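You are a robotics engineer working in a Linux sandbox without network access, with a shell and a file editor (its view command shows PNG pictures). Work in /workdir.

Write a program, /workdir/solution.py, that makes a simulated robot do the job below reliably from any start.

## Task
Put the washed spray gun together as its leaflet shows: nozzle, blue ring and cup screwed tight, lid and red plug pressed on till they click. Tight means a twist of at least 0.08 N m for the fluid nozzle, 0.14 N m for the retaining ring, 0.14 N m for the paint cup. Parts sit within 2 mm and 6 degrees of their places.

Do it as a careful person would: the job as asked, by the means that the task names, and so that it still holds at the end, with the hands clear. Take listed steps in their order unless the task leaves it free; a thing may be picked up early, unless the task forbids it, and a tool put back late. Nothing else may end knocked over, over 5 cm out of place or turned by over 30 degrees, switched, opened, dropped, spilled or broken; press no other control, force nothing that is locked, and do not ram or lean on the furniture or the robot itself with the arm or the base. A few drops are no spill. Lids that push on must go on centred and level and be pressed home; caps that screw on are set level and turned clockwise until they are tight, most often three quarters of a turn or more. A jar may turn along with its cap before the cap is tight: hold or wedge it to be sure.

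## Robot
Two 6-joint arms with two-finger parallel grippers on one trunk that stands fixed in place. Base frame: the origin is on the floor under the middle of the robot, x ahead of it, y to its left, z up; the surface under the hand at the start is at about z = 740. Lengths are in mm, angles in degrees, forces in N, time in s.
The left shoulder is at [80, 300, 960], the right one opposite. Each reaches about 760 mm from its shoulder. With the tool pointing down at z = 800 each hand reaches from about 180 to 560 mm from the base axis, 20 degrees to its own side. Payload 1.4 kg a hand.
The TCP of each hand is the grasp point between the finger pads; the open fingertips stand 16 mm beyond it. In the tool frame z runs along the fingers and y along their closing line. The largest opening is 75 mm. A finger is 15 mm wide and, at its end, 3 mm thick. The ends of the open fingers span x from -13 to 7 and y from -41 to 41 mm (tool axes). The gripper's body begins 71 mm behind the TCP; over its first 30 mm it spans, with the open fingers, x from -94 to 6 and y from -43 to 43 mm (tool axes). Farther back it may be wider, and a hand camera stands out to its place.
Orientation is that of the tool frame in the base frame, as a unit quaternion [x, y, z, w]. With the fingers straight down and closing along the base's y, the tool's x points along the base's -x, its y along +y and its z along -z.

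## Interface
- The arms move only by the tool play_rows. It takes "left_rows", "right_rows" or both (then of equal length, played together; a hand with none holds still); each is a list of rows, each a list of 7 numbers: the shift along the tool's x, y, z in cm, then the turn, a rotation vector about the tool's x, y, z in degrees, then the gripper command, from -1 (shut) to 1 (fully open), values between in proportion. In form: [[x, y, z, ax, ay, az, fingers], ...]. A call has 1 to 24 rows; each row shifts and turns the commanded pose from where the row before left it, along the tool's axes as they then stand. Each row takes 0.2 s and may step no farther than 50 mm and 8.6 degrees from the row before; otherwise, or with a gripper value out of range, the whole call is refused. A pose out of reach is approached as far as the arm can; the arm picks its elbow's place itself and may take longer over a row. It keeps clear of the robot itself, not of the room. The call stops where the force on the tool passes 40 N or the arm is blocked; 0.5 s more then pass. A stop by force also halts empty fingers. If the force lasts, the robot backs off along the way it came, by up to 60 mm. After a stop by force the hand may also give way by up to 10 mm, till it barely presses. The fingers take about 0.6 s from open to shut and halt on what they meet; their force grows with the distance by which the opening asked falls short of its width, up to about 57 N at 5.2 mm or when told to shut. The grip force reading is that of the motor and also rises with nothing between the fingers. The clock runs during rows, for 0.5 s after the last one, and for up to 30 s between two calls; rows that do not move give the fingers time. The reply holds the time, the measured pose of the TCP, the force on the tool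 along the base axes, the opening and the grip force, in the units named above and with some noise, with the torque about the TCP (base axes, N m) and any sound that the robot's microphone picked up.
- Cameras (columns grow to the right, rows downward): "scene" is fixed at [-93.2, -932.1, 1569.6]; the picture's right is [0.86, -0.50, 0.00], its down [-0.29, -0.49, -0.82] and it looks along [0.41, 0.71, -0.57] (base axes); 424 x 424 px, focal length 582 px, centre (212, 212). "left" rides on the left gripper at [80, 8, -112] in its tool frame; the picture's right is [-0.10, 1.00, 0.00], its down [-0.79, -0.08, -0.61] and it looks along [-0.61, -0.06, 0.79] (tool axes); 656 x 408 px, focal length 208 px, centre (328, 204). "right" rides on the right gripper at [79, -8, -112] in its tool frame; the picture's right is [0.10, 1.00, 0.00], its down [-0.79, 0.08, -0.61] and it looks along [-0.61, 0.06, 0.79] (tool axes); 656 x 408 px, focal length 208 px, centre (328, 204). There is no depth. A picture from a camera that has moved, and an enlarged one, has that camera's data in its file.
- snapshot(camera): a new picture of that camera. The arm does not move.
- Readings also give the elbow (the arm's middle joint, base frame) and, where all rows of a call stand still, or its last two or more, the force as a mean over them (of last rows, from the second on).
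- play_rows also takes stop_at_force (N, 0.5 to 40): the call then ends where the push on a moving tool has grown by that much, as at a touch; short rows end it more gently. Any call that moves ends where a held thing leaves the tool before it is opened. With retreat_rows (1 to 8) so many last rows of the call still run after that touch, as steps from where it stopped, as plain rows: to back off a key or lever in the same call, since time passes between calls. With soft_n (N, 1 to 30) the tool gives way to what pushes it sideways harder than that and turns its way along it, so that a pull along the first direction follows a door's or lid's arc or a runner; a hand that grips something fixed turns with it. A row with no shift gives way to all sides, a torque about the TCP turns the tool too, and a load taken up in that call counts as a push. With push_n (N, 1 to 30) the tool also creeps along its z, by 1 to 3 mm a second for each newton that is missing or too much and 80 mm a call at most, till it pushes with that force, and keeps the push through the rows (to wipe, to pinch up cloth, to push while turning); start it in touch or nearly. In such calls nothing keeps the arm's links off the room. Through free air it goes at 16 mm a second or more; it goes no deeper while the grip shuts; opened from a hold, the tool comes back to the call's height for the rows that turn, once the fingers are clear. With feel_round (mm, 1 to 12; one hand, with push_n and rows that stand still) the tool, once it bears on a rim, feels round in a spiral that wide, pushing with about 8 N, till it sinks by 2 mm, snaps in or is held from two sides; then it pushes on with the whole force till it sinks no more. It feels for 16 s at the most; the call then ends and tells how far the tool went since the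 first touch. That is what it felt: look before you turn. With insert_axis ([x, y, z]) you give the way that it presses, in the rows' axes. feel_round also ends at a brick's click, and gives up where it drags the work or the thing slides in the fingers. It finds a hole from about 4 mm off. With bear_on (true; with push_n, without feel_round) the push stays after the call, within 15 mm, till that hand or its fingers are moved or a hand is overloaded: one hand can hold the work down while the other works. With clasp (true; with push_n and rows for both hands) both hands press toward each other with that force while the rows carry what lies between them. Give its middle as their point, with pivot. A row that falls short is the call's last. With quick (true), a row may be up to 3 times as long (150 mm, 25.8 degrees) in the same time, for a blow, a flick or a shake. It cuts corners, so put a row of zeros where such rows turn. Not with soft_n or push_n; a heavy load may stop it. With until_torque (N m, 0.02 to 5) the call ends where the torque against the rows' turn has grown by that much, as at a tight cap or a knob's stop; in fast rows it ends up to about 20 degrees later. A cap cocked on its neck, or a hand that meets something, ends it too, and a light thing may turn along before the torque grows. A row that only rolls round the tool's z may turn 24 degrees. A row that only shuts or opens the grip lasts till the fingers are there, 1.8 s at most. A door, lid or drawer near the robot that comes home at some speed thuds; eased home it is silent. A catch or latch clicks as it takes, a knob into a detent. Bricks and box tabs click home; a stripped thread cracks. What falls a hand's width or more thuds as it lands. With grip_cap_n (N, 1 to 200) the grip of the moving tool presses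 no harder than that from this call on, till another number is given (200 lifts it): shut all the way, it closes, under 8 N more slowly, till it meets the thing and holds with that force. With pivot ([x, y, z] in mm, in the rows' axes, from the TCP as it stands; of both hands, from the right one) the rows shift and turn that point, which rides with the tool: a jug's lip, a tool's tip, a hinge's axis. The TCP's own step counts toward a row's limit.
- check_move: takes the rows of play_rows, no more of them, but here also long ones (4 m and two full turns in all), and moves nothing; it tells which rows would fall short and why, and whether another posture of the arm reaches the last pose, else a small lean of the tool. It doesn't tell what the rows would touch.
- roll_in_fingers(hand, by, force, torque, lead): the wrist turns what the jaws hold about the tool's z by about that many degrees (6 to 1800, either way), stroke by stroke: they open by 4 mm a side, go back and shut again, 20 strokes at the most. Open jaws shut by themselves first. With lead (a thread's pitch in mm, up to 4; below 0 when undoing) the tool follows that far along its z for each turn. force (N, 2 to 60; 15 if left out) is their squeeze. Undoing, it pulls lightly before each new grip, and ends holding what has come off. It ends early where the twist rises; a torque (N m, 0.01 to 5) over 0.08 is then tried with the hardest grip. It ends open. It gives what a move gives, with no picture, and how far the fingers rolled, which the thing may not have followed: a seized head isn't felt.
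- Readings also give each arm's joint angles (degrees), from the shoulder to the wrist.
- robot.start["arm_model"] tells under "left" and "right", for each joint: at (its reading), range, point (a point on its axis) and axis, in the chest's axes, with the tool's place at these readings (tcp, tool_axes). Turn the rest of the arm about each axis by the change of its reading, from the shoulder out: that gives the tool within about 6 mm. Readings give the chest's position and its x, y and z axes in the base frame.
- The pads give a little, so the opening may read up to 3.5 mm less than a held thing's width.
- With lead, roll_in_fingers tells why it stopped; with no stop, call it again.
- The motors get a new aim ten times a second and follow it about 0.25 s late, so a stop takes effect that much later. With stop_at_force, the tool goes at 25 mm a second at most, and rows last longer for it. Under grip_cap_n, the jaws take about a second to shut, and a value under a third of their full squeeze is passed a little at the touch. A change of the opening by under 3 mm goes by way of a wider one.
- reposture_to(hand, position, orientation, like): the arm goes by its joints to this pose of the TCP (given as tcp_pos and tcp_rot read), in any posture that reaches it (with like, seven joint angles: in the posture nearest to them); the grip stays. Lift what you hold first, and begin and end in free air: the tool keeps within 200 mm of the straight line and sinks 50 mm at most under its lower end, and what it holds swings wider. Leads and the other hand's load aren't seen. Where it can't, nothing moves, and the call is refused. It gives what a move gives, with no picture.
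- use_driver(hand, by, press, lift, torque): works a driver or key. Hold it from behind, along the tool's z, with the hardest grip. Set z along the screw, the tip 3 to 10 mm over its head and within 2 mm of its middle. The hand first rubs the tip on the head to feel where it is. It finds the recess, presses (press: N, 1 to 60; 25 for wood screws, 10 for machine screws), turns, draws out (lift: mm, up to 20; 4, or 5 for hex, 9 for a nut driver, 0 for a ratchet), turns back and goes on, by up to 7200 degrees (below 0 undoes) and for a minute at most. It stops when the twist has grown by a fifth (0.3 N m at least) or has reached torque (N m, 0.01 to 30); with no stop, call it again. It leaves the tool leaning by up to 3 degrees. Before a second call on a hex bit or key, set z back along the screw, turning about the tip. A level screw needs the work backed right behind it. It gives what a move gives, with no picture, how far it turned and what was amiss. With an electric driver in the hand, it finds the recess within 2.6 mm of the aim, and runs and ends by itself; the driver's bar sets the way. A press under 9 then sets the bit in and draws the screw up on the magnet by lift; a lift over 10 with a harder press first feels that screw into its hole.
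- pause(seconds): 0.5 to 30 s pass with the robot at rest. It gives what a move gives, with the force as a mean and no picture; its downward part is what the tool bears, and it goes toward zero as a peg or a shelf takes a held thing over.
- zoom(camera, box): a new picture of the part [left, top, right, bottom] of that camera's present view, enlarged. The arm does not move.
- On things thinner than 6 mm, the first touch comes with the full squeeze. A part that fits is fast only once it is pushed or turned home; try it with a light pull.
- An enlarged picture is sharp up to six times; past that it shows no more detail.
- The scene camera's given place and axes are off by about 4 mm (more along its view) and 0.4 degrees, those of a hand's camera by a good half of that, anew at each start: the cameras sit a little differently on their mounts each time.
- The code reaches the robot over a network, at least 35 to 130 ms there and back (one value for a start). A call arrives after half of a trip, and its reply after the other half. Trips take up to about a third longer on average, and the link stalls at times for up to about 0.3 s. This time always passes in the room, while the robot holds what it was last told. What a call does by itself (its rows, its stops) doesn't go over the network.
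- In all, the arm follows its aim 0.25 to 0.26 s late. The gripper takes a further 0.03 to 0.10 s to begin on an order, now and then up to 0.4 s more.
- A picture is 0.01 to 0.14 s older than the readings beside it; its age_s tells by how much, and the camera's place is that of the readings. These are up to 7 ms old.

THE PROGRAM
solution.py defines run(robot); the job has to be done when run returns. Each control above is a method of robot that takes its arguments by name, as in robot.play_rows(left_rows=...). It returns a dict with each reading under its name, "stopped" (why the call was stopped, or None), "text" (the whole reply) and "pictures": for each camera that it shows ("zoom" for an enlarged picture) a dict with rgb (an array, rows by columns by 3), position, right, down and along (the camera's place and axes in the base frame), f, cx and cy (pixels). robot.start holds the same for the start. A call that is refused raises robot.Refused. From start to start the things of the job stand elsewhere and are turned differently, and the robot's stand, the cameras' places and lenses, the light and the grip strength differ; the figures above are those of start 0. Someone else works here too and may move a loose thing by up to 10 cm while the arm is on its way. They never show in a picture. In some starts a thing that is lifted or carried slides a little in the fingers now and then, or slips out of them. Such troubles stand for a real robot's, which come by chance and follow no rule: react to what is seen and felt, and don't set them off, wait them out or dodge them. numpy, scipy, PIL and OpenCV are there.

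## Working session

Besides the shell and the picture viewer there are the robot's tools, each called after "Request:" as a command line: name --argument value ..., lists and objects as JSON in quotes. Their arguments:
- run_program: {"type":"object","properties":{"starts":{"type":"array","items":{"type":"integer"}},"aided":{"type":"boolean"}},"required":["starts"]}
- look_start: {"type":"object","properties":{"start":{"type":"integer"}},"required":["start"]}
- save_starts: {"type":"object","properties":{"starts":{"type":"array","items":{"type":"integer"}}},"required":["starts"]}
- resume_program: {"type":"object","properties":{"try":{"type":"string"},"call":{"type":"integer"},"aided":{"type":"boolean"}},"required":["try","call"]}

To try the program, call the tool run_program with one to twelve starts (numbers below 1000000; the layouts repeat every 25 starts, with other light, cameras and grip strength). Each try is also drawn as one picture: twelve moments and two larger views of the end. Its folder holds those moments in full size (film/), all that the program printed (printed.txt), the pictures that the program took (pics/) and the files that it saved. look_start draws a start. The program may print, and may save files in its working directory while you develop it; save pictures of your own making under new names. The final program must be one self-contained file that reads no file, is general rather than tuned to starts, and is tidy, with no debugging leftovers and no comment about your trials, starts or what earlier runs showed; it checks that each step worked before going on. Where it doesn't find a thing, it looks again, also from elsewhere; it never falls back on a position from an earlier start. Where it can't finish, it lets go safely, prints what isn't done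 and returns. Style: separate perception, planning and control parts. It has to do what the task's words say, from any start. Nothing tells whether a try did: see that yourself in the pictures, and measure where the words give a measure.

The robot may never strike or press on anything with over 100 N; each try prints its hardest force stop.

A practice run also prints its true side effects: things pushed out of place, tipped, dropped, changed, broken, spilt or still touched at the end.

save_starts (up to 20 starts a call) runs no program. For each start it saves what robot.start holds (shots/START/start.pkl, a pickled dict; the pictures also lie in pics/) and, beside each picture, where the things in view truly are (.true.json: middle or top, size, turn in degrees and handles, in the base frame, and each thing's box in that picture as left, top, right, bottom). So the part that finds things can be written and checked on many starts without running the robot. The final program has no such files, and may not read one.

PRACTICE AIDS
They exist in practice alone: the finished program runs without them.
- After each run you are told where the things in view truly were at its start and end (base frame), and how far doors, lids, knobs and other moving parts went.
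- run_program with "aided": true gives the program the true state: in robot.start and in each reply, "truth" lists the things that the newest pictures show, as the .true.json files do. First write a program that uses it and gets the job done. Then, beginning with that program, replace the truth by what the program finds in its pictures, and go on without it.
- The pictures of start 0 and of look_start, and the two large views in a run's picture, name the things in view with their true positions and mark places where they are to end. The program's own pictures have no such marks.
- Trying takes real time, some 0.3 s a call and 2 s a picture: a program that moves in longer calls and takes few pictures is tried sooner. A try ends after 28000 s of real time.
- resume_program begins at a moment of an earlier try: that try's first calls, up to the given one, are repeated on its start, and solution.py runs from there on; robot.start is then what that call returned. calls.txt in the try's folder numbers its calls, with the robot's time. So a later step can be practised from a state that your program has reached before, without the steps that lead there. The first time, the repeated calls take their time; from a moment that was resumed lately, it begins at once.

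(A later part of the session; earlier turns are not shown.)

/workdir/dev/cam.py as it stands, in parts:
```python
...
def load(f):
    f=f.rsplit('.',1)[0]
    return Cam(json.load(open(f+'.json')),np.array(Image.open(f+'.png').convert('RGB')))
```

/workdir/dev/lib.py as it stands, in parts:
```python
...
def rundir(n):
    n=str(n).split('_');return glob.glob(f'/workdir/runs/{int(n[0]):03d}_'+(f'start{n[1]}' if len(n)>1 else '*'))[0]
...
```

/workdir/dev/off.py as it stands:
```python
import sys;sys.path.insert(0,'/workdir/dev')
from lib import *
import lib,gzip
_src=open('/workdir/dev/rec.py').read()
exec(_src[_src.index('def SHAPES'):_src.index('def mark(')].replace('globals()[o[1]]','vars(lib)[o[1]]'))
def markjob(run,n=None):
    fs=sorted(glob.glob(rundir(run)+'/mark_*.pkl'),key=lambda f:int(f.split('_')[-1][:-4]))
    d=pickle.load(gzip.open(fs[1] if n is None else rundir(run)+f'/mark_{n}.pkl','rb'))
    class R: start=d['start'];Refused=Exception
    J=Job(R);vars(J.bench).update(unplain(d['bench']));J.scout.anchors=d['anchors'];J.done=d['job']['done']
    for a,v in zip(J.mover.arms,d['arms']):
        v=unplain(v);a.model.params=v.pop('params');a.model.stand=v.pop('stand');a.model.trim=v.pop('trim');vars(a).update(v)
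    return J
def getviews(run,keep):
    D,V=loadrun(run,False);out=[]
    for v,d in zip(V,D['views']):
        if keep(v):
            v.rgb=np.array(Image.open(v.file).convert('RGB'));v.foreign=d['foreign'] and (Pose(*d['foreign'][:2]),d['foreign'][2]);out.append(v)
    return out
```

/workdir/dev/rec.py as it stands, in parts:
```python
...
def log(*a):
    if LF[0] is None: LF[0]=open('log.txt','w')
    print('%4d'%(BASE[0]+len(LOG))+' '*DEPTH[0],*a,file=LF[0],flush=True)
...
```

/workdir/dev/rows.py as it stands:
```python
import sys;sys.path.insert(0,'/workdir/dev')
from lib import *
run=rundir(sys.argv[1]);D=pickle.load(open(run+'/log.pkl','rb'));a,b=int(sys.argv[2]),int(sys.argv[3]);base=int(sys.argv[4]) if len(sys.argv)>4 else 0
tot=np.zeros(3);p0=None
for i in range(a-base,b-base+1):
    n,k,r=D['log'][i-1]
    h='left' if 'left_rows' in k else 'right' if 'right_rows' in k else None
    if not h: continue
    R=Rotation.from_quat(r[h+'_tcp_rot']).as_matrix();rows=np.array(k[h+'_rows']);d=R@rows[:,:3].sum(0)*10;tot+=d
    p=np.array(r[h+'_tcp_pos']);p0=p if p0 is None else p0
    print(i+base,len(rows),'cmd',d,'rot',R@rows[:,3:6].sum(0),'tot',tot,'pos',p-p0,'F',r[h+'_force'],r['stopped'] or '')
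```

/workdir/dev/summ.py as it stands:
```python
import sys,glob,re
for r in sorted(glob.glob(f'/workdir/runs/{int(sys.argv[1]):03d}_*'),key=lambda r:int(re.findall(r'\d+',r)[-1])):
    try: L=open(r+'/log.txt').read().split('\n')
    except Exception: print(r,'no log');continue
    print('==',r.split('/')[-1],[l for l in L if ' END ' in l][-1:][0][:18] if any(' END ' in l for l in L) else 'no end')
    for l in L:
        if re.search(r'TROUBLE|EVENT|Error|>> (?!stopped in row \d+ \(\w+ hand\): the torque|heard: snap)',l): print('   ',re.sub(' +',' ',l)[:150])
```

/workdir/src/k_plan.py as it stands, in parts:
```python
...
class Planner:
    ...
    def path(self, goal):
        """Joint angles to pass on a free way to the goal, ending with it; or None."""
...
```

View /workdir/runs/039_start28/film.png

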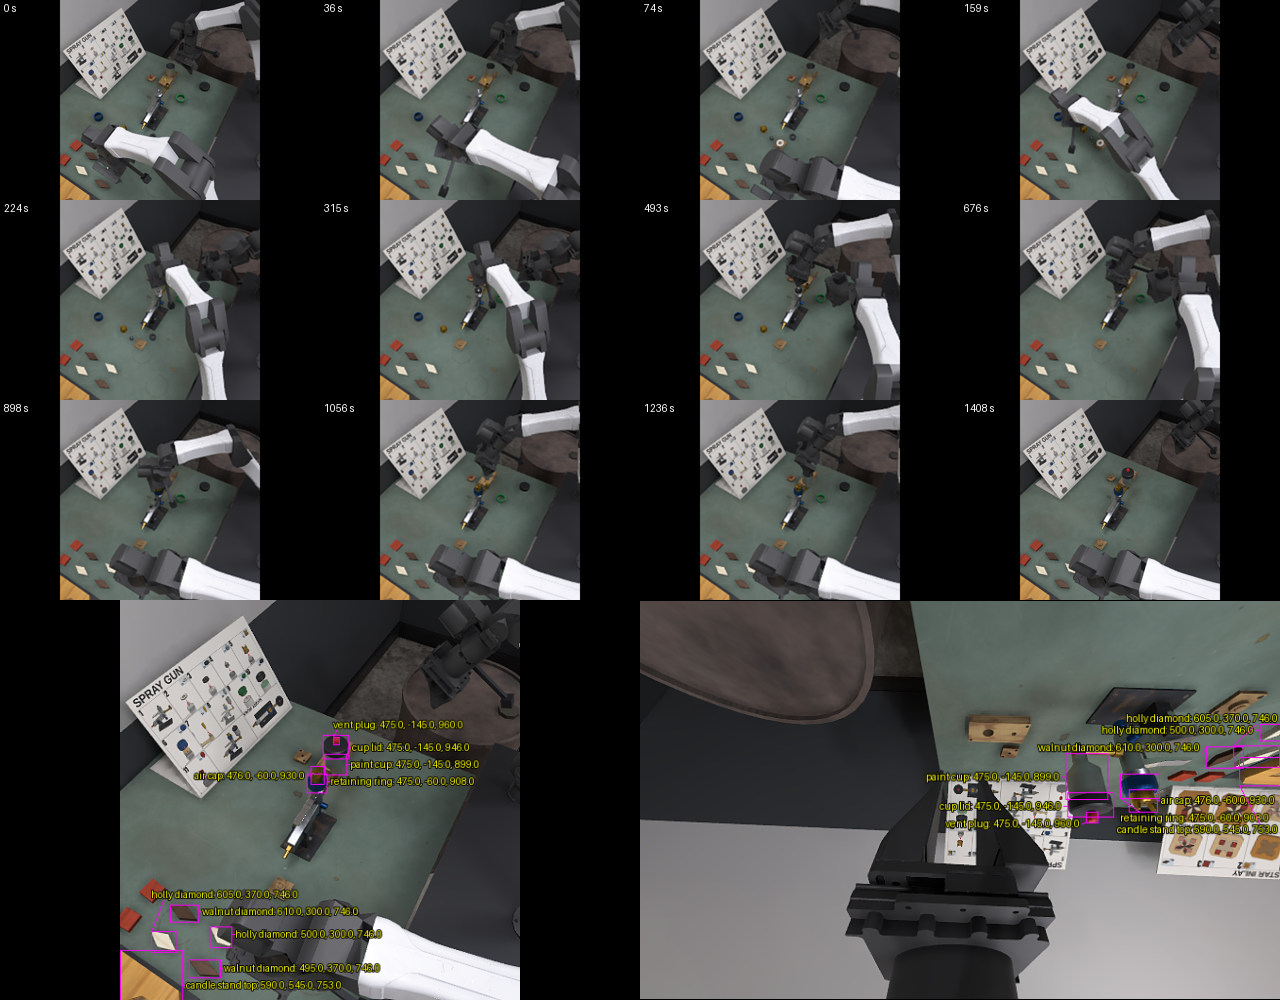

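```bash
cd /workdir && python3 dev/rows.py 39_28 388 400; sed -n 254,275p runs/039_start28/log.txt | cut -c1-170; grep -h -B1 -A3 "sank and" runs/039_start4/log.txt runs/039_start28/log.txt | cut -c1-170
```

```text
389 3 cmd [ 0.77 -0.27 -2.73] rot [ 0.17 -0.31 -0.16] tot [ 0.77 -0.27 -2.73] pos [0. 0. 0.] F [-2.4, -1.3, -1.2] 
390 3 cmd [-0.06  0.02 -2.47] rot [ 0. -0.  0.] tot [ 0.71 -0.24 -5.2 ] pos [ 0.  -0.3 -2.4] F [0.4, 1.3, 1.0] 
391 3 cmd [-0.79  1.33 -2.54] rot [-0.01  0.    0.18] tot [-0.08  1.09 -7.74] pos [-0.6  0.7 -6.2] F [2.7, 1.9, 0.8] 
392 3 cmd [ 0.33 -0.44 -2.54] rot [-0.    0.01 -0.07] tot [  0.25   0.65 -10.28] pos [-1.3  0.7 -8.6] F [2.8, 1.4, 1.2] 
393 3 cmd [-0.18  0.3  -2.56] rot [0.   0.   0.04] tot [  0.07   0.95 -12.85] pos [-0.9  1.  -9.8] F [2.7, 1.1, 0.5] 
394 3 cmd [-0.1   0.11 -2.47] rot [-0.01  0.01  0.01] tot [ -0.03   1.06 -15.32] pos [ -0.2   1.4 -12.4] F [-1.6, -0.9, 0.5] 
395 3 cmd [ 0.12 -0.1  -2.55] rot [-0.   -0.   -0.01] tot [  0.09   0.96 -17.87] pos [  0.8   1.4 -12.8] F [0.1, 0.1, 5.2] 
396 3 cmd [0. 0. 0.] rot [0. 0. 0.] tot [  0.09   0.96 -17.87] pos [  0.5   3.2 -17.3] F [-0.7, -0.6, 2.9] stopped in row 3 (right hand): it sank and bears again, or is held from two sides; the commanded pose is now the measured one
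397 3 cmd [-0.02 -2.88 -2.98] rot [-0.68  0.74 -0.29] tot [  0.07  -1.92 -20.86] pos [  1.1   1.9 -18.1] F [-1.2, 0.1, 4.4] 
398 3 cmd [-0.04  0.16 -2.56] rot [ 0.05  0.03 -0.08] tot [  0.03  -1.76 -23.41] pos [  0.6   2.1 -19.3] F [-2.7, -1.1, 7.7] 
399 3 cmd [0. 0. 0.] rot [0. 0. 0.] tot [  0.03  -1.76 -23.41] pos [ -0.9   4.4 -19.4] F [-3.6, -2.6, 4.8] 
 409    anchor: right [0.04 0.19 0.27] span 3.8 s0.58 n551
 410    relate: ring [-1.09 -0.7   7.72] tilt [0.03 0.24] moved [-0.29 -0.27  0.13] s0.56 n525 TRUE 474 -60 928 y-164 t0
 410   line_up: None [-1.09 -0.7   7.72] tilt [0.03 0.24] F[2.3 1.8 1.6] T-0.03 op41.9 TRUE 474 -60 928 y-164 t0
 422   lower: None [ -0.87  -0.34 -20.29] tilt [ 0.04 -0.08] F[-0.9 -1.   8.1] T0.03 op41.9 TRUE 475 -60 900 y-164 t0
 423   anchor: right [ 0.14 -0.12  0.16] span 2.5 s0.54 n287
 424   relate: ring [ -0.01  -0.1  -20.84] tilt [-0.3  -0.48] moved [ 1.14  0.75 -0.21] s0.61 n395 TRUE 475 -60 900 y-164 t0
 424  set_on: None [ -0.01  -0.1  -20.84] tilt [-0.3  -0.48] F[-0.9 -1.   8.1] T0.03 op41.9 TRUE 475 -60 900 y-164 t0
 425  start_thread
 427  start_thread: None [  0.19   0.1  -20.37] tilt [-0.2   0.17] F[-5.  -5.8  1.2] T0.08 op41.9 TRUE 475 -60 900 y136 t0
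 429  let_go: None  F[-5.8 -4.8 -2.1] T0.02 op55.9 TRUE 475 -60 900 y136 t0
 429  is_seated
 430   aim_camera: left True heading -82 dist 331
 431   anchor: right [0.24 0.05 0.23] span 6.0 s0.65 n324
 432   anchor: left [-0.2  -0.04  0.02] span 6.0 s0.47 n328
 432   relate: air cap [ 0.24  0.37 -7.56] tilt [0.   0.27] line -9.2 moved [0.24 0.37 0.54] s0.58 n476 TRUE 475 -59 913 y-80 t0
 432  is_seated: True  F[-5.8 -4.8 -2.1] T0.02 op55.9 TRUE 475 -59 913 y-80 t0
 432  strokes -9.19
 432   best_turning: [30 -39.35 90.65]
 436   aim_camera: left True heading -32 dist 329
 437   anchor: right [-0.63  0.02 -0.52] span 6.0 s0.62 n302
 438   anchor: left [0.13 0.03 0.22] span 6.0 s0.52 n327
 438   relate: air cap [ 0.31  0.45 -7.36] tilt [-0.69  0.19] line -9.6 moved [0.31 0.45 0.74] s0.53 n450 TRUE 475 -59 913 y-80 t0
 363   line_up: None [-0.06 -0.11  9.23] tilt [-0.45 -0.07] F[-1.5  2.5 -1.6] T-0.03 op42.3 TRUE 475 -60 930 y-108 t1
 374      >> stopped in row 3 (left hand): it sank and bears again, or is held from two sides
 374   feel_in: F[-2.2  1.8  0.2]
 375   lower: None [  2.17  -1.52 -22.52] tilt [-0.78  0.33] F[ 3.9 -3.2  2.4] T-0.03 op41.6 TRUE 475 -60 900 y-115 t0
 376   anchor: left [0.63 0.44 0.57] span 2.6 s0.56 n288
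--
 602   line_up: None [-0.74 -0.9   2.28] tilt [0.05 0.04] F[-2.8 -1.8 -2.2] T0.02 op49.0 TRUE 474 -146 871 y-70 t0
 605      >> stopped in row 3 (right hand): it sank and bears again, or is held from two sides
 605   feel_in: F[-0.6 -0.8  0.3]
 606   lower: None [ 1.82 -0.59 -9.34] tilt [-0.64  0.21] F[1.6 0.6 5.7] T-0.04 op49.3 TRUE 475 -145 860 y-71 t0
 607   anchor: right [0.15 0.68 0.52] span 2.3 s0.74 n125
--
 751      >> heard: snap
 751      >> stopped in row 3 (right hand): it sank and bears again, or is held from two sides
 751   feel_in: F[-1.7 -0.2  3.3]
 752   lower: None [ 1.72  0.42 65.42] tilt [-0.44 -0.08] F[-4.7 -1.7 -0.8] T0.01 op54.6 TRUE 475 -145 935 y-83 t0
 753   anchor: right [0.45 0.47 0.71] span 2.4 s0.79 n287
--
 388   line_up: None [-0.58 -0.09  8.63] tilt [0.05 0.02] F[1.7 1.9 0.6] T-0.03 op41.9 TRUE 474 -60 929 y-165 t0
 396      >> stopped in row 3 (right hand): it sank and bears again, or is held from two sides
 396   feel_in: F[-0.7 -0.6  2.9]
 399   feel_in: F[-3.6 -2.6  4.8]
 399   lower: None [  0.14   3.09 -13.14] tilt [-1.3  -0.66] F[-3.6 -2.6  4.8] T-0.02 op41.9 TRUE 475 -60 905 y-165 t9
--
 749      >> heard: snap
 749      >> stopped in row 3 (right hand): it sank and bears again, or is held from two sides
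 749   feel_in: F[-2.5 -1.   1.1]
 750   lower: None [ 0.64  0.   66.56] tilt [-0.47 -0.03] F[-1.2  0.3  5.1] T-0.02 op56.1 TRUE 475 -145 935 y-37 t0
 751   anchor: right [0.62 0.49 0.85] span 2.4 s0.84 n290
```

Request:
run_program --starts '[50,51,52,55,56,57,58,59,60,61]' --aided true

```text
start 50: the program ran to its end; ended at 1160 s after 715 calls; force stops 0; side effects: none; picture: runs/040_start50/film.png
truly, at the start (base frame, mm): head gasket middle [455.0, 142.0, 758.0], turned -90.0 degrees; air baffle middle [368.0, 195.0, 744.0], turned -90.0 degrees; air cap middle [609.0, 91.0, 757.0], turned -103.0 degrees; stick filter middle [535.0, -235.0, 765.0], turned -90.0 degrees; paint strainer middle [372.0, -153.0, 750.0], turned -53.0 degrees; fluid nozzle middle [651.0, 167.0, 751.0], turned -76.0 degrees; retaining ring middle [553.0, 162.0, 752.0], turned -94.0 degrees; paint cup middle [535.0, -290.0, 790.0], turned -90.0 degrees; cup lid middle [330.0, -319.0, 751.0], turned -71.0 degrees; vent plug middle [620.0, -225.0, 755.0], turned -90.0 degrees; holly diamond middle [500.0, 300.0, 746.0], turned -7.0 degrees; walnut diamond middle [495.0, 370.0, 746.0], turned 5.0 degrees; walnut diamond middle [610.0, 300.0, 746.0], turned 3.0 degrees; holly diamond middle [605.0, 370.0, 746.0], turned -4.0 degrees; padauk square middle [705.0, 295.0, 746.0], turned -95.0 degrees; candle stand top middle [590.0, 545.0, 753.0], turned -90.0 degrees
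truly, at the end (base frame, mm): head gasket middle [475.0, -60.0, 902.0], turned -109.0 degrees; air cap middle [475.0, -60.0, 930.0], turned -90.0 degrees; fluid nozzle middle [475.0, -60.0, 925.0], turned -132.0 degrees; retaining ring middle [475.0, -60.0, 908.0], turned -119.0 degrees; paint cup middle [475.0, -145.0, 899.0], turned -84.0 degrees; cup lid middle [475.0, -145.0, 946.0], turned -47.0 degrees; vent plug middle [475.0, -145.0, 960.0], turned -80.0 degrees; walnut diamond middle [495.0, 370.0, 746.0], turned 5.0 degrees; holly diamond middle [500.0, 300.0, 746.0], turned -7.0 degrees; holly diamond middle [605.0, 370.0, 746.0], turned -4.0 degrees; walnut diamond middle [610.0, 300.0, 746.0], turned 3.0 degrees; candle stand top middle [590.0, 545.0, 753.0], turned -90.0 degrees
done 10

start 51: the program ran to its end; ended at 1245 s after 760 calls; force stops 0; side effects: none; picture: runs/040_start51/film.png
truly, at the start (base frame, mm): head gasket middle [455.0, 142.0, 758.0], turned -90.0 degrees; air baffle middle [381.0, 163.0, 744.0], turned -104.0 degrees; air cap middle [569.0, 129.0, 757.0], turned -80.0 degrees; stick filter middle [535.0, -235.0, 765.0], turned -90.0 degrees; paint strainer middle [331.0, -219.0, 750.0], turned -86.0 degrees; fluid nozzle middle [511.0, 225.0, 751.0], turned -83.0 degrees; retaining ring middle [605.0, 232.0, 752.0], turned -81.0 degrees; paint cup middle [535.0, -290.0, 790.0], turned -90.0 degrees; cup lid middle [360.0, -335.0, 751.0], turned -95.0 degrees; vent plug middle [620.0, -225.0, 755.0], turned -90.0 degrees; holly diamond middle [500.0, 300.0, 746.0], turned -7.0 degrees; walnut diamond middle [495.0, 370.0, 746.0], turned 5.0 degrees; walnut diamond middle [610.0, 300.0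, 746.0], turned 3.0 degrees; holly diamond middle [605.0, 370.0, 746.0], turned -4.0 degrees; padauk square middle [705.0, 295.0, 746.0], turned -95.0 degrees; candle stand top middle [590.0, 545.0, 753.0], turned -90.0 degrees
truly, at the end (base frame, mm): head gasket middle [475.0, -60.0, 902.0], turned -109.0 degrees; air cap middle [475.0, -60.0, 930.0], turned -90.0 degrees; fluid nozzle middle [475.0, -60.0, 925.0], turned -131.0 degrees; retaining ring middle [475.0, -60.0, 908.0], turned -116.0 degrees; paint cup middle [475.0, -145.0, 899.0], turned -83.0 degrees; cup lid middle [475.0, -145.0, 946.0], turned -68.0 degrees; vent plug middle [475.0, -145.0, 960.0], turned -79.0 degrees; walnut diamond middle [495.0, 370.0, 746.0], turned 5.0 degrees; holly diamond middle [500.0, 300.0, 746.0], turned -7.0 degrees; holly diamond middle [605.0, 370.0, 746.0], turned -4.0 degrees; walnut diamond middle [610.0, 300.0, 746.0], turned 3.0 degrees; candle stand top middle [590.0, 545.0, 753.0], turned -90.0 degrees
done 10

start 52: the program ran to its end; ended at 1280 s after 809 calls; force stops 0; side effects: none; picture: runs/040_start52/film.png
truly, at the start (base frame, mm): head gasket middle [455.0, 142.0, 758.0], turned -90.0 degrees; air baffle middle [342.0, 75.0, 744.0], turned -121.0 degrees; air cap middle [520.0, 122.0, 757.0], turned -121.0 degrees; stick filter middle [535.0, -235.0, 765.0], turned -90.0 degrees; paint strainer middle [411.0, -245.0, 750.0], turned -89.0 degrees; fluid nozzle middle [523.0, 252.0, 751.0], turned -90.0 degrees; retaining ring middle [608.0, 123.0, 752.0], turned -123.0 degrees; paint cup middle [535.0, -290.0, 790.0], turned -90.0 degrees; cup lid middle [331.0, -303.0, 751.0], turned -83.0 degrees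; vent plug middle [620.0, -225.0, 755.0], turned -90.0 degrees; holly diamond middle [500.0, 300.0, 746.0], turned -7.0 degrees; walnut diamond middle [495.0, 370.0, 746.0], turned 5.0 degrees; walnut diamond middle [610.0, 300.0, 746.0], turned 3.0 degrees; holly diamond middle [605.0, 370.0, 746.0], turned -4.0 degrees; padauk square middle [705.0, 295.0, 746.0], turned -95.0 degrees; candle stand top middle [590.0, 545.0, 753.0], turned -90.0 degrees
truly, at the end (base frame, mm): air cap middle [475.0, -60.0, 930.0], turned -90.0 degrees; retaining ring middle [475.0, -60.0, 908.0], turned -146.0 degrees; paint cup middle [475.0, -145.0, 898.0], turned -85.0 degrees; cup lid middle [475.0, -145.0, 946.0], turned -60.0 degrees; vent plug middle [475.0, -145.0, 960.0], turned -80.0 degrees; walnut diamond middle [495.0, 370.0, 746.0], turned 5.0 degrees; holly diamond middle [500.0, 300.0, 746.0], turned -7.0 degrees; holly diamond middle [605.0, 370.0, 746.0], turned -4.0 degrees; walnut diamond middle [610.0, 300.0, 746.0], turned 3.0 degrees; candle stand top middle [590.0, 545.0, 753.0], turned -90.0 degrees
Could not fit the ring: the ring is not where it was
done 10

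start 55: the program ran to its end; ended at 1363 s after 829 calls; force stops 0; side effects: none; picture: runs/040_start55/film.png
truly, at the start (base frame, mm): head gasket middle [455.0, 142.0, 758.0], turned -90.0 degrees; air baffle middle [340.0, 205.0, 744.0], turned -130.0 degrees; air cap middle [631.0, 118.0, 757.0], turned -99.0 degrees; stick filter middle [535.0, -235.0, 765.0], turned -90.0 degrees; paint strainer middle [331.0, -146.0, 750.0], turned -88.0 degrees; fluid nozzle middle [535.0, 191.0, 751.0], turned -117.0 degrees; retaining ring middle [543.0, 133.0, 752.0], turned -122.0 degrees; paint cup middle [535.0, -290.0, 790.0], turned -90.0 degrees; cup lid middle [421.0, -319.0, 751.0], turned -80.0 degrees; vent plug middle [620.0, -225.0, 755.0], turned -90.0 degrees; holly diamond middle [500.0, 300.0, 746.0], turned -7.0 degrees; walnut diamond middle [495.0, 370.0, 746.0], turned 5.0 degrees; walnut diamond middle [610.0, 300.0, 746.0], turned 3.0 degrees; holly diamond middle [605.0, 370.0, 746.0], turned -4.0 degrees; padauk square middle [705.0, 295.0, 746.0], turned -95.0 degrees; candle stand top middle [590.0, 545.0, 753.0], turned -90.0 degrees
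truly, at the end (base frame, mm): air cap middle [475.0, -60.0, 930.0], turned -90.0 degrees; retaining ring middle [475.0, -60.0, 908.0], turned -129.0 degrees; paint cup middle [475.0, -145.0, 899.0], turned -85.0 degrees; cup lid middle [475.0, -145.0, 946.0], turned -56.0 degrees; vent plug middle [475.0, -145.0, 960.0], turned -78.0 degrees; walnut diamond middle [495.0, 370.0, 746.0], turned 5.0 degrees; holly diamond middle [500.0, 300.0, 746.0], turned -7.0 degrees; holly diamond middle [605.0, 370.0, 746.0], turned -4.0 degrees; walnut diamond middle [610.0, 300.0, 746.0], turned 3.0 degrees; candle stand top middle [590.0, 545.0, 753.0], turned -90.0 degrees
Could not fit the filter: the filter is not where it was
Could not fit the filter: the filter is not where it was
done 10

start 56: the program ran to its end; ended at 1415 s after 885 calls; force stops 0; side effects: none; picture: runs/040_start56/film.png
truly, at the start (base frame, mm): head gasket middle [455.0, 142.0, 758.0], turned -90.0 degrees; air baffle middle [402.0, 216.0, 744.0], turned -77.0 degrees; air cap middle [533.0, 145.0, 757.0], turned -76.0 degrees; stick filter middle [535.0, -235.0, 765.0], turned -90.0 degrees; paint strainer middle [419.0, -193.0, 750.0], turned -87.0 degrees; fluid nozzle middle [401.0, 138.0, 751.0], turned -88.0 degrees; retaining ring middle [659.0, 169.0, 752.0], turned -87.0 degrees; paint cup middle [535.0, -290.0, 790.0], turned -90.0 degrees; cup lid middle [319.0, -276.0, 751.0], turned -94.0 degrees; vent plug middle [620.0, -225.0, 755.0], turned -90.0 degrees; holly diamond middle [500.0, 300.0, 746.0], turned -7.0 degrees; walnut diamond middle [495.0, 370.0, 746.0], turned 5.0 degrees; walnut diamond middle [610.0, 300.0, 746.0], turned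 3.0 degrees; holly diamond middle [605.0, 370.0, 746.0], turned -4.0 degrees; padauk square middle [705.0, 295.0, 746.0], turned -95.0 degrees; candle stand top middle [590.0, 545.0, 753.0], turned -90.0 degrees
truly, at the end (base frame, mm): air cap middle [476.0, -60.0, 930.0], turned -89.0 degrees; retaining ring middle [475.0, -60.0, 908.0], turned -115.0 degrees; paint cup middle [475.0, -145.0, 898.0], turned -85.0 degrees; cup lid middle [475.0, -145.0, 946.0], turned -83.0 degrees; vent plug middle [475.0, -145.0, 960.0], turned -78.0 degrees; walnut diamond middle [495.0, 370.0, 746.0], turned 5.0 degrees; holly diamond middle [500.0, 300.0, 746.0], turned -7.0 degrees; holly diamond middle [605.0, 370.0, 746.0], turned -4.0 degrees; walnut diamond middle [610.0, 300.0, 746.0], turned 3.0 degrees; candle stand top middle [590.0, 545.0, 753.0], turned -90.0 degrees
Could not fit the baffle: the baffle is not where it was
Could not fit the filter: the filter is not where it was
done 10

start 57: the program ran to its end; ended at 1179 s after 730 calls; force stops 0; side effects: none; picture: runs/040_start57/film.png
truly, at the start (base frame, mm): head gasket middle [455.0, 142.0, 758.0], turned -90.0 degrees; air baffle middle [327.0, 80.0, 744.0], turned -64.0 degrees; air cap middle [571.0, 16.0, 757.0], turned -118.0 degrees; stick filter middle [535.0, -235.0, 765.0], turned -90.0 degrees; paint strainer middle [336.0, -120.0, 750.0], turned -83.0 degrees; fluid nozzle middle [638.0, 217.0, 751.0], turned -57.0 degrees; retaining ring middle [533.0, 119.0, 752.0], turned -99.0 degrees; paint cup middle [535.0, -290.0, 790.0], turned -90.0 degrees; cup lid middle [334.0, -257.0, 751.0], turned -64.0 degrees; vent plug middle [620.0, -225.0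, 755.0], turned -90.0 degrees; holly diamond middle [500.0, 300.0, 746.0], turned -7.0 degrees; walnut diamond middle [495.0, 370.0, 746.0], turned 5.0 degrees; walnut diamond middle [610.0, 300.0, 746.0], turned 3.0 degrees; holly diamond middle [605.0, 370.0, 746.0], turned -4.0 degrees; padauk square middle [705.0, 295.0, 746.0], turned -95.0 degrees; candle stand top middle [590.0, 545.0, 753.0], turned -90.0 degrees
truly, at the end (base frame, mm): air cap middle [475.0, -60.0, 930.0], turned -89.0 degrees; fluid nozzle middle [475.0, -60.0, 925.0], turned -86.0 degrees; retaining ring middle [475.0, -60.0, 908.0], turned -89.0 degrees; paint cup middle [475.0, -145.0, 899.0], turned -84.0 degrees; cup lid middle [475.0, -145.0, 946.0], turned -58.0 degrees; vent plug middle [475.0, -145.0, 960.0], turned -82.0 degrees; walnut diamond middle [495.0, 370.0, 746.0], turned 5.0 degrees; holly diamond middle [500.0, 300.0, 746.0], turned -7.0 degrees; holly diamond middle [605.0, 370.0, 746.0], turned -4.0 degrees; walnut diamond middle [610.0, 300.0, 746.0], turned 3.0 degrees; candle stand top middle [590.0, 545.0, 753.0], turned -90.0 degrees
done 10

start 58: the program ran to its end; ended at 1133 s after 712 calls; force stops 0; side effects: none; picture: runs/040_start58/film.png
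truly, at the start (base frame, mm): head gasket middle [455.0, 142.0, 758.0], turned -90.0 degrees; air baffle middle [534.0, 171.0, 744.0], turned -119.0 degrees; air cap middle [640.0, 114.0, 757.0], turned -98.0 degrees; stick filter middle [535.0, -235.0, 765.0], turned -90.0 degrees; paint strainer middle [446.0, -241.0, 750.0], turned -56.0 degrees; fluid nozzle middle [644.0, 211.0, 751.0], turned -116.0 degrees; retaining ring middle [555.0, 106.0, 752.0], turned -73.0 degrees; paint cup middle [535.0, -290.0, 790.0], turned -90.0 degrees; cup lid middle [439.0, -341.0, 751.0], turned -93.0 degrees; vent plug middle [620.0, -225.0, 755.0], turned -90.0 degrees; holly diamond middle [500.0, 300.0, 746.0], turned -7.0 degrees; walnut diamond middle [495.0, 370.0, 746.0], turned 5.0 degrees; walnut diamond middle [610.0, 300.0, 746.0], turned 3.0 degrees; holly diamond middle [605.0, 370.0, 746.0], turned -4.0 degrees; padauk square middle [705.0, 295.0, 746.0], turned -95.0 degrees; candle stand top middle [590.0, 545.0, 753.0], turned -90.0 degrees
truly, at the end (base frame, mm): head gasket middle [475.0, -60.0, 902.0], turned -109.0 degrees; air baffle middle [475.0, -60.0, 908.0], turned -146.0 degrees; air cap middle [475.0, -60.0, 930.0], turned -91.0 degrees; fluid nozzle middle [475.0, -60.0, 925.0], turned -146.0 degrees; retaining ring middle [475.0, -60.0, 908.0], turned -72.0 degrees; paint cup middle [475.0, -145.0, 898.0], turned -70.0 degrees; cup lid middle [475.0, -145.0, 946.0], turned -66.0 degrees; vent plug middle [475.0, -145.0, 960.0], turned -83.0 degrees; walnut diamond middle [495.0, 370.0, 746.0], turned 5.0 degrees; holly diamond middle [500.0, 300.0, 746.0], turned -7.0 degrees; holly diamond middle [605.0, 370.0, 746.0], turned -4.0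 degrees; walnut diamond middle [610.0, 300.0, 746.0], turned 3.0 degrees; candle stand top middle [590.0, 545.0, 753.0], turned -90.0 degrees
done 10

start 59: the program ran to its end; ended at 1325 s after 853 calls; force stops 0; side effects: none; picture: runs/040_start59/film.png
truly, at the start (base frame, mm): head gasket middle [455.0, 142.0, 758.0], turned -90.0 degrees; air baffle middle [570.0, 238.0, 744.0], turned -127.0 degrees; air cap middle [399.0, 63.0, 757.0], turned -109.0 degrees; stick filter middle [535.0, -235.0, 765.0], turned -90.0 degrees; paint strainer middle [349.0, -157.0, 750.0], turned -98.0 degrees; fluid nozzle middle [631.0, 105.0, 751.0], turned -61.0 degrees; retaining ring middle [560.0, 92.0, 752.0], turned -91.0 degrees; paint cup middle [535.0, -290.0, 790.0], turned -90.0 degrees; cup lid middle [374.0, -293.0, 751.0], turned -108.0 degrees; vent plug middle [620.0, -225.0, 755.0], turned -90.0 degrees; holly diamond middle [500.0, 300.0, 746.0], turned -7.0 degrees; walnut diamond middle [495.0, 370.0, 746.0], turned 5.0 degrees; walnut diamond middle [610.0, 300.0, 746.0], turned 3.0 degrees; holly diamond middle [605.0, 370.0, 746.0], turned -4.0 degrees; padauk square middle [705.0, 295.0, 746.0], turned -95.0 degrees; candle stand top middle [590.0, 545.0, 753.0], turned -90.0 degrees
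truly, at the end (base frame, mm): air baffle middle [475.0, -60.0, 908.0], turned -150.0 degrees; air cap middle [475.0, -61.0, 930.0], turned -91.0 degrees; fluid nozzle middle [475.0, -60.0, 925.0], turned -88.0 degrees; retaining ring middle [475.0, -60.0, 908.0], turned -82.0 degrees; paint cup middle [475.0, -145.0, 899.0], turned -84.0 degrees; cup lid middle [475.0, -145.0, 946.0], turned -88.0 degrees; vent plug middle [475.0, -145.0, 960.0], turned -82.0 degrees; walnut diamond middle [495.0, 370.0, 746.0], turned 5.0 degrees; holly diamond middle [500.0, 300.0, 746.0], turned -7.0 degrees; holly diamond middle [605.0, 370.0, 746.0], turned -4.0 degrees; walnut diamond middle [610.0, 300.0, 746.0], turned 3.0 degrees; candle stand top middle [590.0, 545.0, 753.0], turned -90.0 degrees
Could not fit the baffle: the baffle is not where it was
done 10

start 60: the program ran to its end; ended at 1744 s after 1100 calls; force stops 0; side effects: none; picture: runs/040_start60/film.png
truly, at the start (base frame, mm): head gasket middle [455.0, 142.0, 758.0], turned -90.0 degrees; air baffle middle [515.0, 227.0, 744.0], turned -74.0 degrees; air cap middle [645.0, 102.0, 757.0], turned -126.0 degrees; stick filter middle [535.0, -235.0, 765.0], turned -90.0 degrees; paint strainer middle [406.0, -243.0, 750.0], turned -80.0 degrees; fluid nozzle middle [384.0, 234.0, 751.0], turned -129.0 degrees; retaining ring middle [577.0, 223.0, 752.0], turned -82.0 degrees; paint cup middle [535.0, -290.0, 790.0], turned -90.0 degrees; cup lid middle [442.0, -325.0, 751.0], turned -79.0 degrees; vent plug middle [620.0, -225.0, 755.0], turned -90.0 degrees; holly diamond middle [500.0, 300.0, 746.0], turned -7.0 degrees; walnut diamond middle [495.0, 370.0, 746.0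], turned 5.0 degrees; walnut diamond middle [610.0, 300.0, 746.0], turned 3.0 degrees; holly diamond middle [605.0, 370.0, 746.0], turned -4.0 degrees; padauk square middle [705.0, 295.0, 746.0], turned -95.0 degrees; candle stand top middle [590.0, 545.0, 753.0], turned -90.0 degrees
truly, at the end (base frame, mm): air cap middle [475.0, -60.0, 930.0], turned -90.0 degrees; retaining ring middle [475.0, -60.0, 908.0], turned -116.0 degrees; paint cup middle [475.0, -145.0, 898.0], turned -85.0 degrees; cup lid middle [475.0, -145.0, 946.0], turned -55.0 degrees; vent plug middle [475.0, -145.0, 960.0], turned -82.0 degrees; walnut diamond middle [495.0, 370.0, 746.0], turned 5.0 degrees; holly diamond middle [500.0, 300.0, 746.0], turned -7.0 degrees; holly diamond middle [605.0, 370.0, 746.0], turned -4.0 degrees; walnut diamond middle [610.0, 300.0, 746.0], turned 3.0 degrees; candle stand top middle [590.0, 545.0, 753.0], turned -90.0 degrees
Could not fit the nozzle: a pose is out of reach
Could not fit the nozzle: there is no free way
Could not fit the nozzle: there is no free way
Could not fit the filter: the filter is not where it was
Could not fit the filter: the filter is not where it was
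Could not fit the filter: the filter is not where it was
Could not fit the filter: the filter is not where it was
done 10

start 61: the program ran to its end; ended at 1308 s after 823 calls; force stops 0; side effects: none; picture: runs/040_start61/film.png
truly, at the start (base frame, mm): head gasket middle [455.0, 142.0, 758.0], turned -90.0 degrees; air baffle middle [577.0, 155.0, 744.0], turned -79.0 degrees; air cap middle [529.0, 95.0, 757.0], turned -55.0 degrees; stick filter middle [535.0, -235.0, 765.0], turned -90.0 degrees; paint strainer middle [357.0, -142.0, 750.0], turned -118.0 degrees; fluid nozzle middle [437.0, 90.0, 751.0], turned -121.0 degrees; retaining ring middle [637.0, 198.0, 752.0], turned -86.0 degrees; paint cup middle [535.0, -290.0, 790.0], turned -90.0 degrees; cup lid middle [322.0, -270.0, 751.0], turned -96.0 degrees; vent plug middle [620.0, -225.0, 755.0], turned -90.0 degrees; holly diamond middle [500.0, 300.0, 746.0], turned -7.0 degrees; walnut diamond middle [495.0, 370.0, 746.0], turned 5.0 degrees; walnut diamond middle [610.0, 300.0, 746.0], turned 3.0 degrees; holly diamond middle [605.0, 370.0, 746.0], turned -4.0 degrees; padauk square middle [705.0, 295.0, 746.0], turned -95.0 degrees; candle stand top middle [590.0, 545.0, 753.0], turned -90.0 degrees
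truly, at the end (base frame, mm): air cap middle [476.0, -60.0, 930.0], turned -90.0 degrees; retaining ring middle [475.0, -60.0, 908.0], turned -116.0 degrees; paint cup middle [475.0, -145.0, 898.0], turned -89.0 degrees; cup lid middle [475.0, -145.0, 946.0], turned -84.0 degrees; vent plug middle [475.0, -145.0, 960.0], turned -80.0 degrees; walnut diamond middle [495.0, 370.0, 746.0], turned 5.0 degrees; holly diamond middle [500.0, 300.0, 746.0], turned -7.0 degrees; holly diamond middle [605.0, 370.0, 746.0], turned -4.0 degrees; walnut diamond middle [610.0, 300.0, 746.0], turned 3.0 degrees; candle stand top middle [590.0, 545.0, 753.0], turned -90.0 degrees
done 10
```

```bash
cd /workdir; python3 dev/summ.py 40 | grep -v "sank and"
```

```text
== 040_start50  715 END cpu 116 [
== 040_start51  760 END cpu 122 [
== 040_start52  809 END cpu 121 [
     329 !! TROUBLE ring the ring is not where it was
== 040_start55  829 END cpu 128 [
     446 !! TROUBLE filter the filter is not where it was
     512 !! TROUBLE filter the filter is not where it was
== 040_start56  885 END cpu 136 [
     143 !! TROUBLE baffle the baffle is not where it was
     562 !! TROUBLE filter the filter is not where it was
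== 040_start57  730 END cpu 113 [
== 040_start58  712 END cpu 109 [
== 040_start59  853 END cpu 140 [
     151 !! TROUBLE baffle the baffle is not where it was
== 040_start60 1100 END cpu 189 [
     206 !! TROUBLE nozzle a pose is out of reach
     207 !! TROUBLE nozzle there is no free way
     207 !! TROUBLE nozzle there is no free way
     566 !! TROUBLE filter the filter is not where it was
     632 !! TROUBLE filter the filter is not where it was
     698 !! TROUBLE filter the filter is not where it was
     764 !! TROUBLE filter the filter is not where it was
== 040_start61  823 END cpu 122 [
```

```bash
cd /workdir && for s in 55 56 60; do grep -h -B4 "TROUBLE filter" runs/040_start$s/log.txt | grep -v "!! pick" | cut -c1-200; echo; done; for s in 52 56 59; do grep -h -B2 -E "TROUBLE (ring|baffle)" runs/040_start$s/log.txt | grep -v "!! pick" | cut -c1-200; done;  grep -h -B12 -A22 "TROUBLE nozzle a pose" runs/040_start60/log.txt | cut -c1-200
```

```text
 443  way_to_gun: [right Grasp(filter[ 531.74 -235.88  746.33] y-0.0 t0.0 take 68 lean 10 open 24.0 lift [ 0.  0. 39.] put 21 span [-49.  91.])]
 443  pick right Grasp(filter[ 531.74 -235.88  746.33] y-0.0 t0.0 take 68 lean 10 open 24.0 lift [ 0.  0. 39.] put 21 span [-49.  91.])
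 446   spot_part: filter right guess [ 531.74 -235.88  746.33] -> NONE (Fit(filter[ 531.74 -235.88  746.33] y-0.0 t0.0 s0.00 n0) c0.91) TRUE 535 -235 751 y-90 t0
 446  !! TROUBLE filter the filter is not where it was
--
 509  way_to_gun: [right Grasp(filter[ 531.72 -235.57  746.29] y-0.0 t0.0 take 68 lean 10 open 24.0 lift [ 0.  0. 39.] put 21 span [-49.  91.])]
 509  pick right Grasp(filter[ 531.72 -235.57  746.29] y-0.0 t0.0 take 68 lean 10 open 24.0 lift [ 0.  0. 39.] put 21 span [-49.  91.])
 512   spot_part: filter right guess [ 531.72 -235.57  746.29] -> NONE (Fit(filter[ 531.72 -235.57  746.29] y-0.0 t0.0 s0.00 n0) c0.90) TRUE 535 -235 751 y-90 t0
 512  !! TROUBLE filter the filter is not where it was

 559  way_to_gun: [right Grasp(filter[ 525.93 -235.48  747.76] y-0.0 t0.0 take 68 lean 10 open 24.0 lift [ 0.  0. 39.] put 21 span [-49.  91.])]
 559  pick right Grasp(filter[ 525.93 -235.48  747.76] y-0.0 t0.0 take 68 lean 10 open 24.0 lift [ 0.  0. 39.] put 21 span [-49.  91.])
 562   spot_part: filter right guess [ 525.93 -235.48  747.76] -> NONE (Fit(filter[ 526.22 -234.68  747.83] y-0.0 t0.1 s0.72 n11) c0.63) TRUE 535 -235 751 y-90 t0
 562  !! TROUBLE filter the filter is not where it was

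 563  way_to_gun: [right Grasp(filter[ 531.51 -233.24  746.06] y0.0 t0.0 take 68 lean 10 open 24.0 lift [ 0.  0. 39.] put 21 span [-49.  91.])]
 563  pick right Grasp(filter[ 531.51 -233.24  746.06] y0.0 t0.0 take 68 lean 10 open 24.0 lift [ 0.  0. 39.] put 21 span [-49.  91.])
 566   spot_part: filter right guess [ 531.51 -233.24  746.06] -> NONE (Fit(filter[ 531.51 -233.24  746.06] y0.0 t0.0 s0.00 n0) c0.92) TRUE 535 -235 751 y-90 t0
 566  !! TROUBLE filter the filter is not where it was
--
 629  way_to_gun: [right Grasp(filter[ 531.36 -233.5   746.38] y-0.0 t0.0 take 68 lean 10 open 24.0 lift [ 0.  0. 39.] put 21 span [-49.  91.])]
 629  pick right Grasp(filter[ 531.36 -233.5   746.38] y-0.0 t0.0 take 68 lean 10 open 24.0 lift [ 0.  0. 39.] put 21 span [-49.  91.])
 632   spot_part: filter right guess [ 531.36 -233.5   746.38] -> NONE (Fit(filter[ 531.36 -233.5   746.38] y-0.0 t0.0 s0.00 n0) c0.92) TRUE 535 -235 751 y-90 t0
 632  !! TROUBLE filter the filter is not where it was
--
 695  way_to_gun: [right Grasp(filter[ 531.58 -233.29  746.08] y0.0 t0.0 take 68 lean 10 open 24.0 lift [ 0.  0. 39.] put 21 span [-49.  91.])]
 695  pick right Grasp(filter[ 531.58 -233.29  746.08] y0.0 t0.0 take 68 lean 10 open 24.0 lift [ 0.  0. 39.] put 21 span [-49.  91.])
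 698   spot_part: filter right guess [ 531.58 -233.29  746.08] -> NONE (Fit(filter[ 531.58 -233.29  746.08] y0.0 t0.0 s0.00 n0) c0.92) TRUE 535 -235 751 y-90 t0
 698  !! TROUBLE filter the filter is not where it was
--
 761  way_to_gun: [right Grasp(filter[ 531.32 -233.13  745.96] y0.0 t0.0 take 68 lean 10 open 24.0 lift [ 0.  0. 39.] put 21 span [-49.  91.])]
 761  pick right Grasp(filter[ 531.32 -233.13  745.96] y0.0 t0.0 take 68 lean 10 open 24.0 lift [ 0.  0. 39.] put 21 span [-49.  91.])
 764   spot_part: filter right guess [ 531.32 -233.13  745.96] -> NONE (Fit(filter[ 531.32 -233.13  745.96] y0.0 t0.0 s0.00 n0) c0.91) TRUE 535 -235 751 y-90 t0
 764  !! TROUBLE filter the filter is not where it was

 329   spot_part: ring left guess [603.64 124.21 735.13] -> NONE (Fit(ring[602.08 123.59 734.77] y0.0 t0.0 s0.36 n406) c0.84) TRUE 612 170 740 y-118 t0
 329  !! TROUBLE ring the ring is not where it was
 143   spot_part: baffle left guess [394.65 216.08 735.66] -> NONE (Fit(baffle[394.4  207.69 735.57] y-0.0 t0.0 s0.30 n384) c0.69) TRUE 471 220 740 y-78 t1
 143  !! TROUBLE baffle the baffle is not where it was
 151   spot_part: baffle left guess [563.05 236.24 735.53] -> NONE (Fit(baffle[567.64 233.33 736.81] y0.0 t0.0 s0.34 n385) c0.92) TRUE 514 210 740 y-130 t0
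 151  !! TROUBLE baffle the baffle is not where it was
 187   line_up 3
 189    anchor: left [-0.48 -0.28 -0.16] span 4.2 s0.53 n569
 190    relate: nozzle [-1.31  0.48  2.17] tilt [ 1.24 -1.29] moved [-0.29  0.29 -0.03] s0.54 n499 TRUE 474 -60 922 y-131 t1
 197    anchor: left [0.57 0.3  0.22] span 2.6 s0.55 n571
 198    relate: nozzle [0.26 0.11 2.87] tilt [-0.44  0.63] moved [ 0.21 -0.23 -0.04] s0.65 n497 TRUE 475 -60 924 y-131 t1
 198   line_up: None [0.26 0.11 2.87] tilt [-0.44  0.63] F[-4.2  3.9 -2.4] T0.0 op18.3 TRUE 475 -60 924 y-131 t1
 202   lower: None [ 0.19  0.02 -4.11] tilt [-0.1  -0.01] F[ 4.8 -3.5  6.9] T-0.03 op18.3 TRUE 475 -60 916 y-131 t0
 203   anchor: left [-0.04  0.09 -0.11] span 2.1 s0.58 n524
 204   relate: nozzle [-0.11  0.3  -4.94] tilt [ 0.13 -0.55] moved [ 0.18  0.03 -0.26] s0.69 n493 TRUE 475 -60 916 y-131 t0
 204  set_on: None [-0.11  0.3  -4.94] tilt [ 0.13 -0.55] F[ 4.8 -3.5  6.9] T-0.03 op18.3 TRUE 475 -60 916 y-131 t0
 205  start_thread
 206   !! start_thread a pose is out of reach
 206  !! TROUBLE nozzle a pose is out of reach
 206 recover _ 1
 207 MOUNT nozzle 1
 207  bring
 207   !! bring there is no free way
 207  !! TROUBLE nozzle there is no free way
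 207 recover _ 2
 207 MOUNT nozzle 2
 207  bring
 207   !! bring there is no free way
 207  !! TROUBLE nozzle there is no free way
 207 recover _ 3
 207  lay_down P[377.47 238.31 754.74]
 218  lay_down: None  F[ 1.1 -0.4 -2.4] T0.04 op31.3 TRUE 385 234 740 y-129 t0
 219 == mark nozzle call 219 t 319.4 cpu 61
 219 MOUNT nozzle 3
 219  survey 3
 271   find_parts _
 272    aim_camera: left True heading -11 dist 240
 273    spot_part: nozzle left guess [381.39 235.34 734.9 ] -> [-1.79 -0.31  1.15] y21 s0.64 n378 c0.69 TRUE 385 234 740 y-129 t0
 274    aim_camera: left True heading -8 dist 241
 275    spot_part: ring left guess [573.67 224.53 734.9 ] -> [-0.18 -0.53 -1.34] y-0 s0.54 n452 c0.86 TRUE 577 223 740 y-82 t0
 276    aim_camera: left True heading -48 dist 239
```

```bash
cd /workdir && grep -h -A12 "MOUNT nozzle 0" runs/040_start60/log.txt | cut -c1-200; python3 - <<'E'
import sys;sys.path.insert(0,'/workdir/dev')
from off import *
D=pickle.load(open(rundir('40_60')+'/log.pkl','rb'))
for i in (176,177,178,179,180,181,182,183,184,185,186,187,204,205,206,207): 
    n,k,o=D['log'][i-1];print(i,n,[a for a in k if 'rows' in a],o.get('left_joint angles'),o.get('left_tcp_pos'))
J=markjob('40_60',219);a=J.mover.arms[0];print(a.chain.range,a.model.params)
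E
grep -h -A40 "MOUNT nozzle 3" runs/040_start60/log.txt | grep -E "way_to|best_turn|start_thr" | cut -c1-200
```

```text
 165 MOUNT nozzle 0
 165  all_in_place [379.28 235.56 736.6 ]
 167   aim_camera: left True heading -11 dist 242
 168   spot_part: nozzle left guess [379.28 235.56 736.6 ] -> [-0.73  0.01  0.05] y21 s0.64 n378 c0.72 TRUE 384 234 740 y-129 t0
 169   aim_camera: left True heading -8 dist 240
 170   spot_part: ring left guess [572.71 224.58 735.13] -> [ 0.67  0.25 -1.6 ] y-0 s0.67 n450 c0.86 TRUE 577 223 740 y-82 t0
 170  way_to_gun: [left Grasp(nozzle[379.28 235.56 736.6 ] y20.9 t0.0 take -39 lean 35 open 31.0 lift [ 0.   0.  44.9] put -41 span [-81.  -1.])]
 170  pick left Grasp(nozzle[379.28 235.56 736.6 ] y20.9 t0.0 take -39 lean 35 open 31.0 lift [ 0.   0.  44.9] put -41 span [-81.  -1.])
 173   spot_part: nozzle left guess [379.28 235.56 736.6 ] -> [-0.2   1.03 -0.15] y21 s0.76 n368 c0.78 TRUE 384 234 740 y-129 t0
 178   spot_part: nozzle left guess [379.08 236.59 736.45] -> [ 0.77 -0.17 -1.03] y21 s0.73 n360 c0.78 TRUE 384 234 740 y-129 t0
 180   take: op18.3 F[-0.8  0.1 -1.3]
 182  pick: None [ -90.11  294.47 -119.07] tilt [ 0.18 -0.  ] F[-0.5 -0.3 -2.3] T0.01 op18.3 TRUE 385 234 801 y-129 t0
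 182  bring
176 play_rows ['left_rows'] [5.5, 21.0, 0.0, 144.1, -15.9, 71.7, -27.1] [379.5, 236.4, 760.6]
177 play_rows ['left_rows'] [5.3, 20.8, 0.0, 144.0, -15.6, 71.7, -27.2] [379.8, 237.1, 761.5]
178 zoom [] None None
179 play_rows ['left_rows'] [5.6, 21.1, 0.0, 143.9, -15.9, 71.7, -27.2] [380.2, 235.0, 760.3]
180 play_rows ['left_rows'] [5.7, 21.2, 0.0, 143.9, -16.3, 71.8, -26.9] [381.0, 234.6, 760.3]
181 play_rows ['left_rows'] [5.8, 17.5, 0.0, 143.0, -11.6, 71.8, -26.9] [382.0, 234.5, 776.4]
182 play_rows ['left_rows'] [5.6, 8.1, 0.0, 139.8, 1.2, 71.8, -27.0] [382.5, 235.6, 821.4]
183 play_rows ['left_rows'] [41.3, 39.4, 0.0, 59.0, 45.1, 89.8, 1.2] [469.7, -61.1, 968.5]
184 play_rows ['right_rows'] [41.3, 39.4, 0.0, 58.8, 45.2, 89.8, 1.2] [470.0, -61.4, 968.9]
185 zoom [] None None
186 zoom [] None None
187 play_rows ['left_rows'] [41.0, 53.1, 0.0, 34.9, 63.8, 89.9, 1.5] [473.4, -61.0, 954.3]
204 zoom [] None None
205 play_rows ['left_rows'] [41.1, 51.4, 0.0, 40.6, 59.6, 89.6, 1.5] [472.3, -62.4, 943.7]
206 play_rows ['right_rows'] [41.1, 51.4, 0.0, 40.5, 59.7, 89.6, 1.5] [472.4, -62.3, 943.8]
207 play_rows ['left_rows'] [40.9, 49.9, 0.0, 37.6, 64.3, 89.6, 1.4] [466.3, -54.5, 968.3]
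[[-148.  173.]
 [ -88.  118.]
 [   2.  175.]
 [ -88.   88.]
 [   2.  178.]
 [-118.  118.]] [-0.15  0.18 -0.15  0.48 -0.54 -1.36  0.04  0.04  0.27  0.11  0.88  1.9  -0.4   1.71  0.03 -1.1  -0.02 -0.14  0.01]
 291  way_to_gun: [left Grasp(nozzle[379.6  235.03 736.06] y20.7 t0.0 take -39 lean 35 open 31.0 lift [ 0.   0.  44.9] put -41 span [-81.  -1.])]
```

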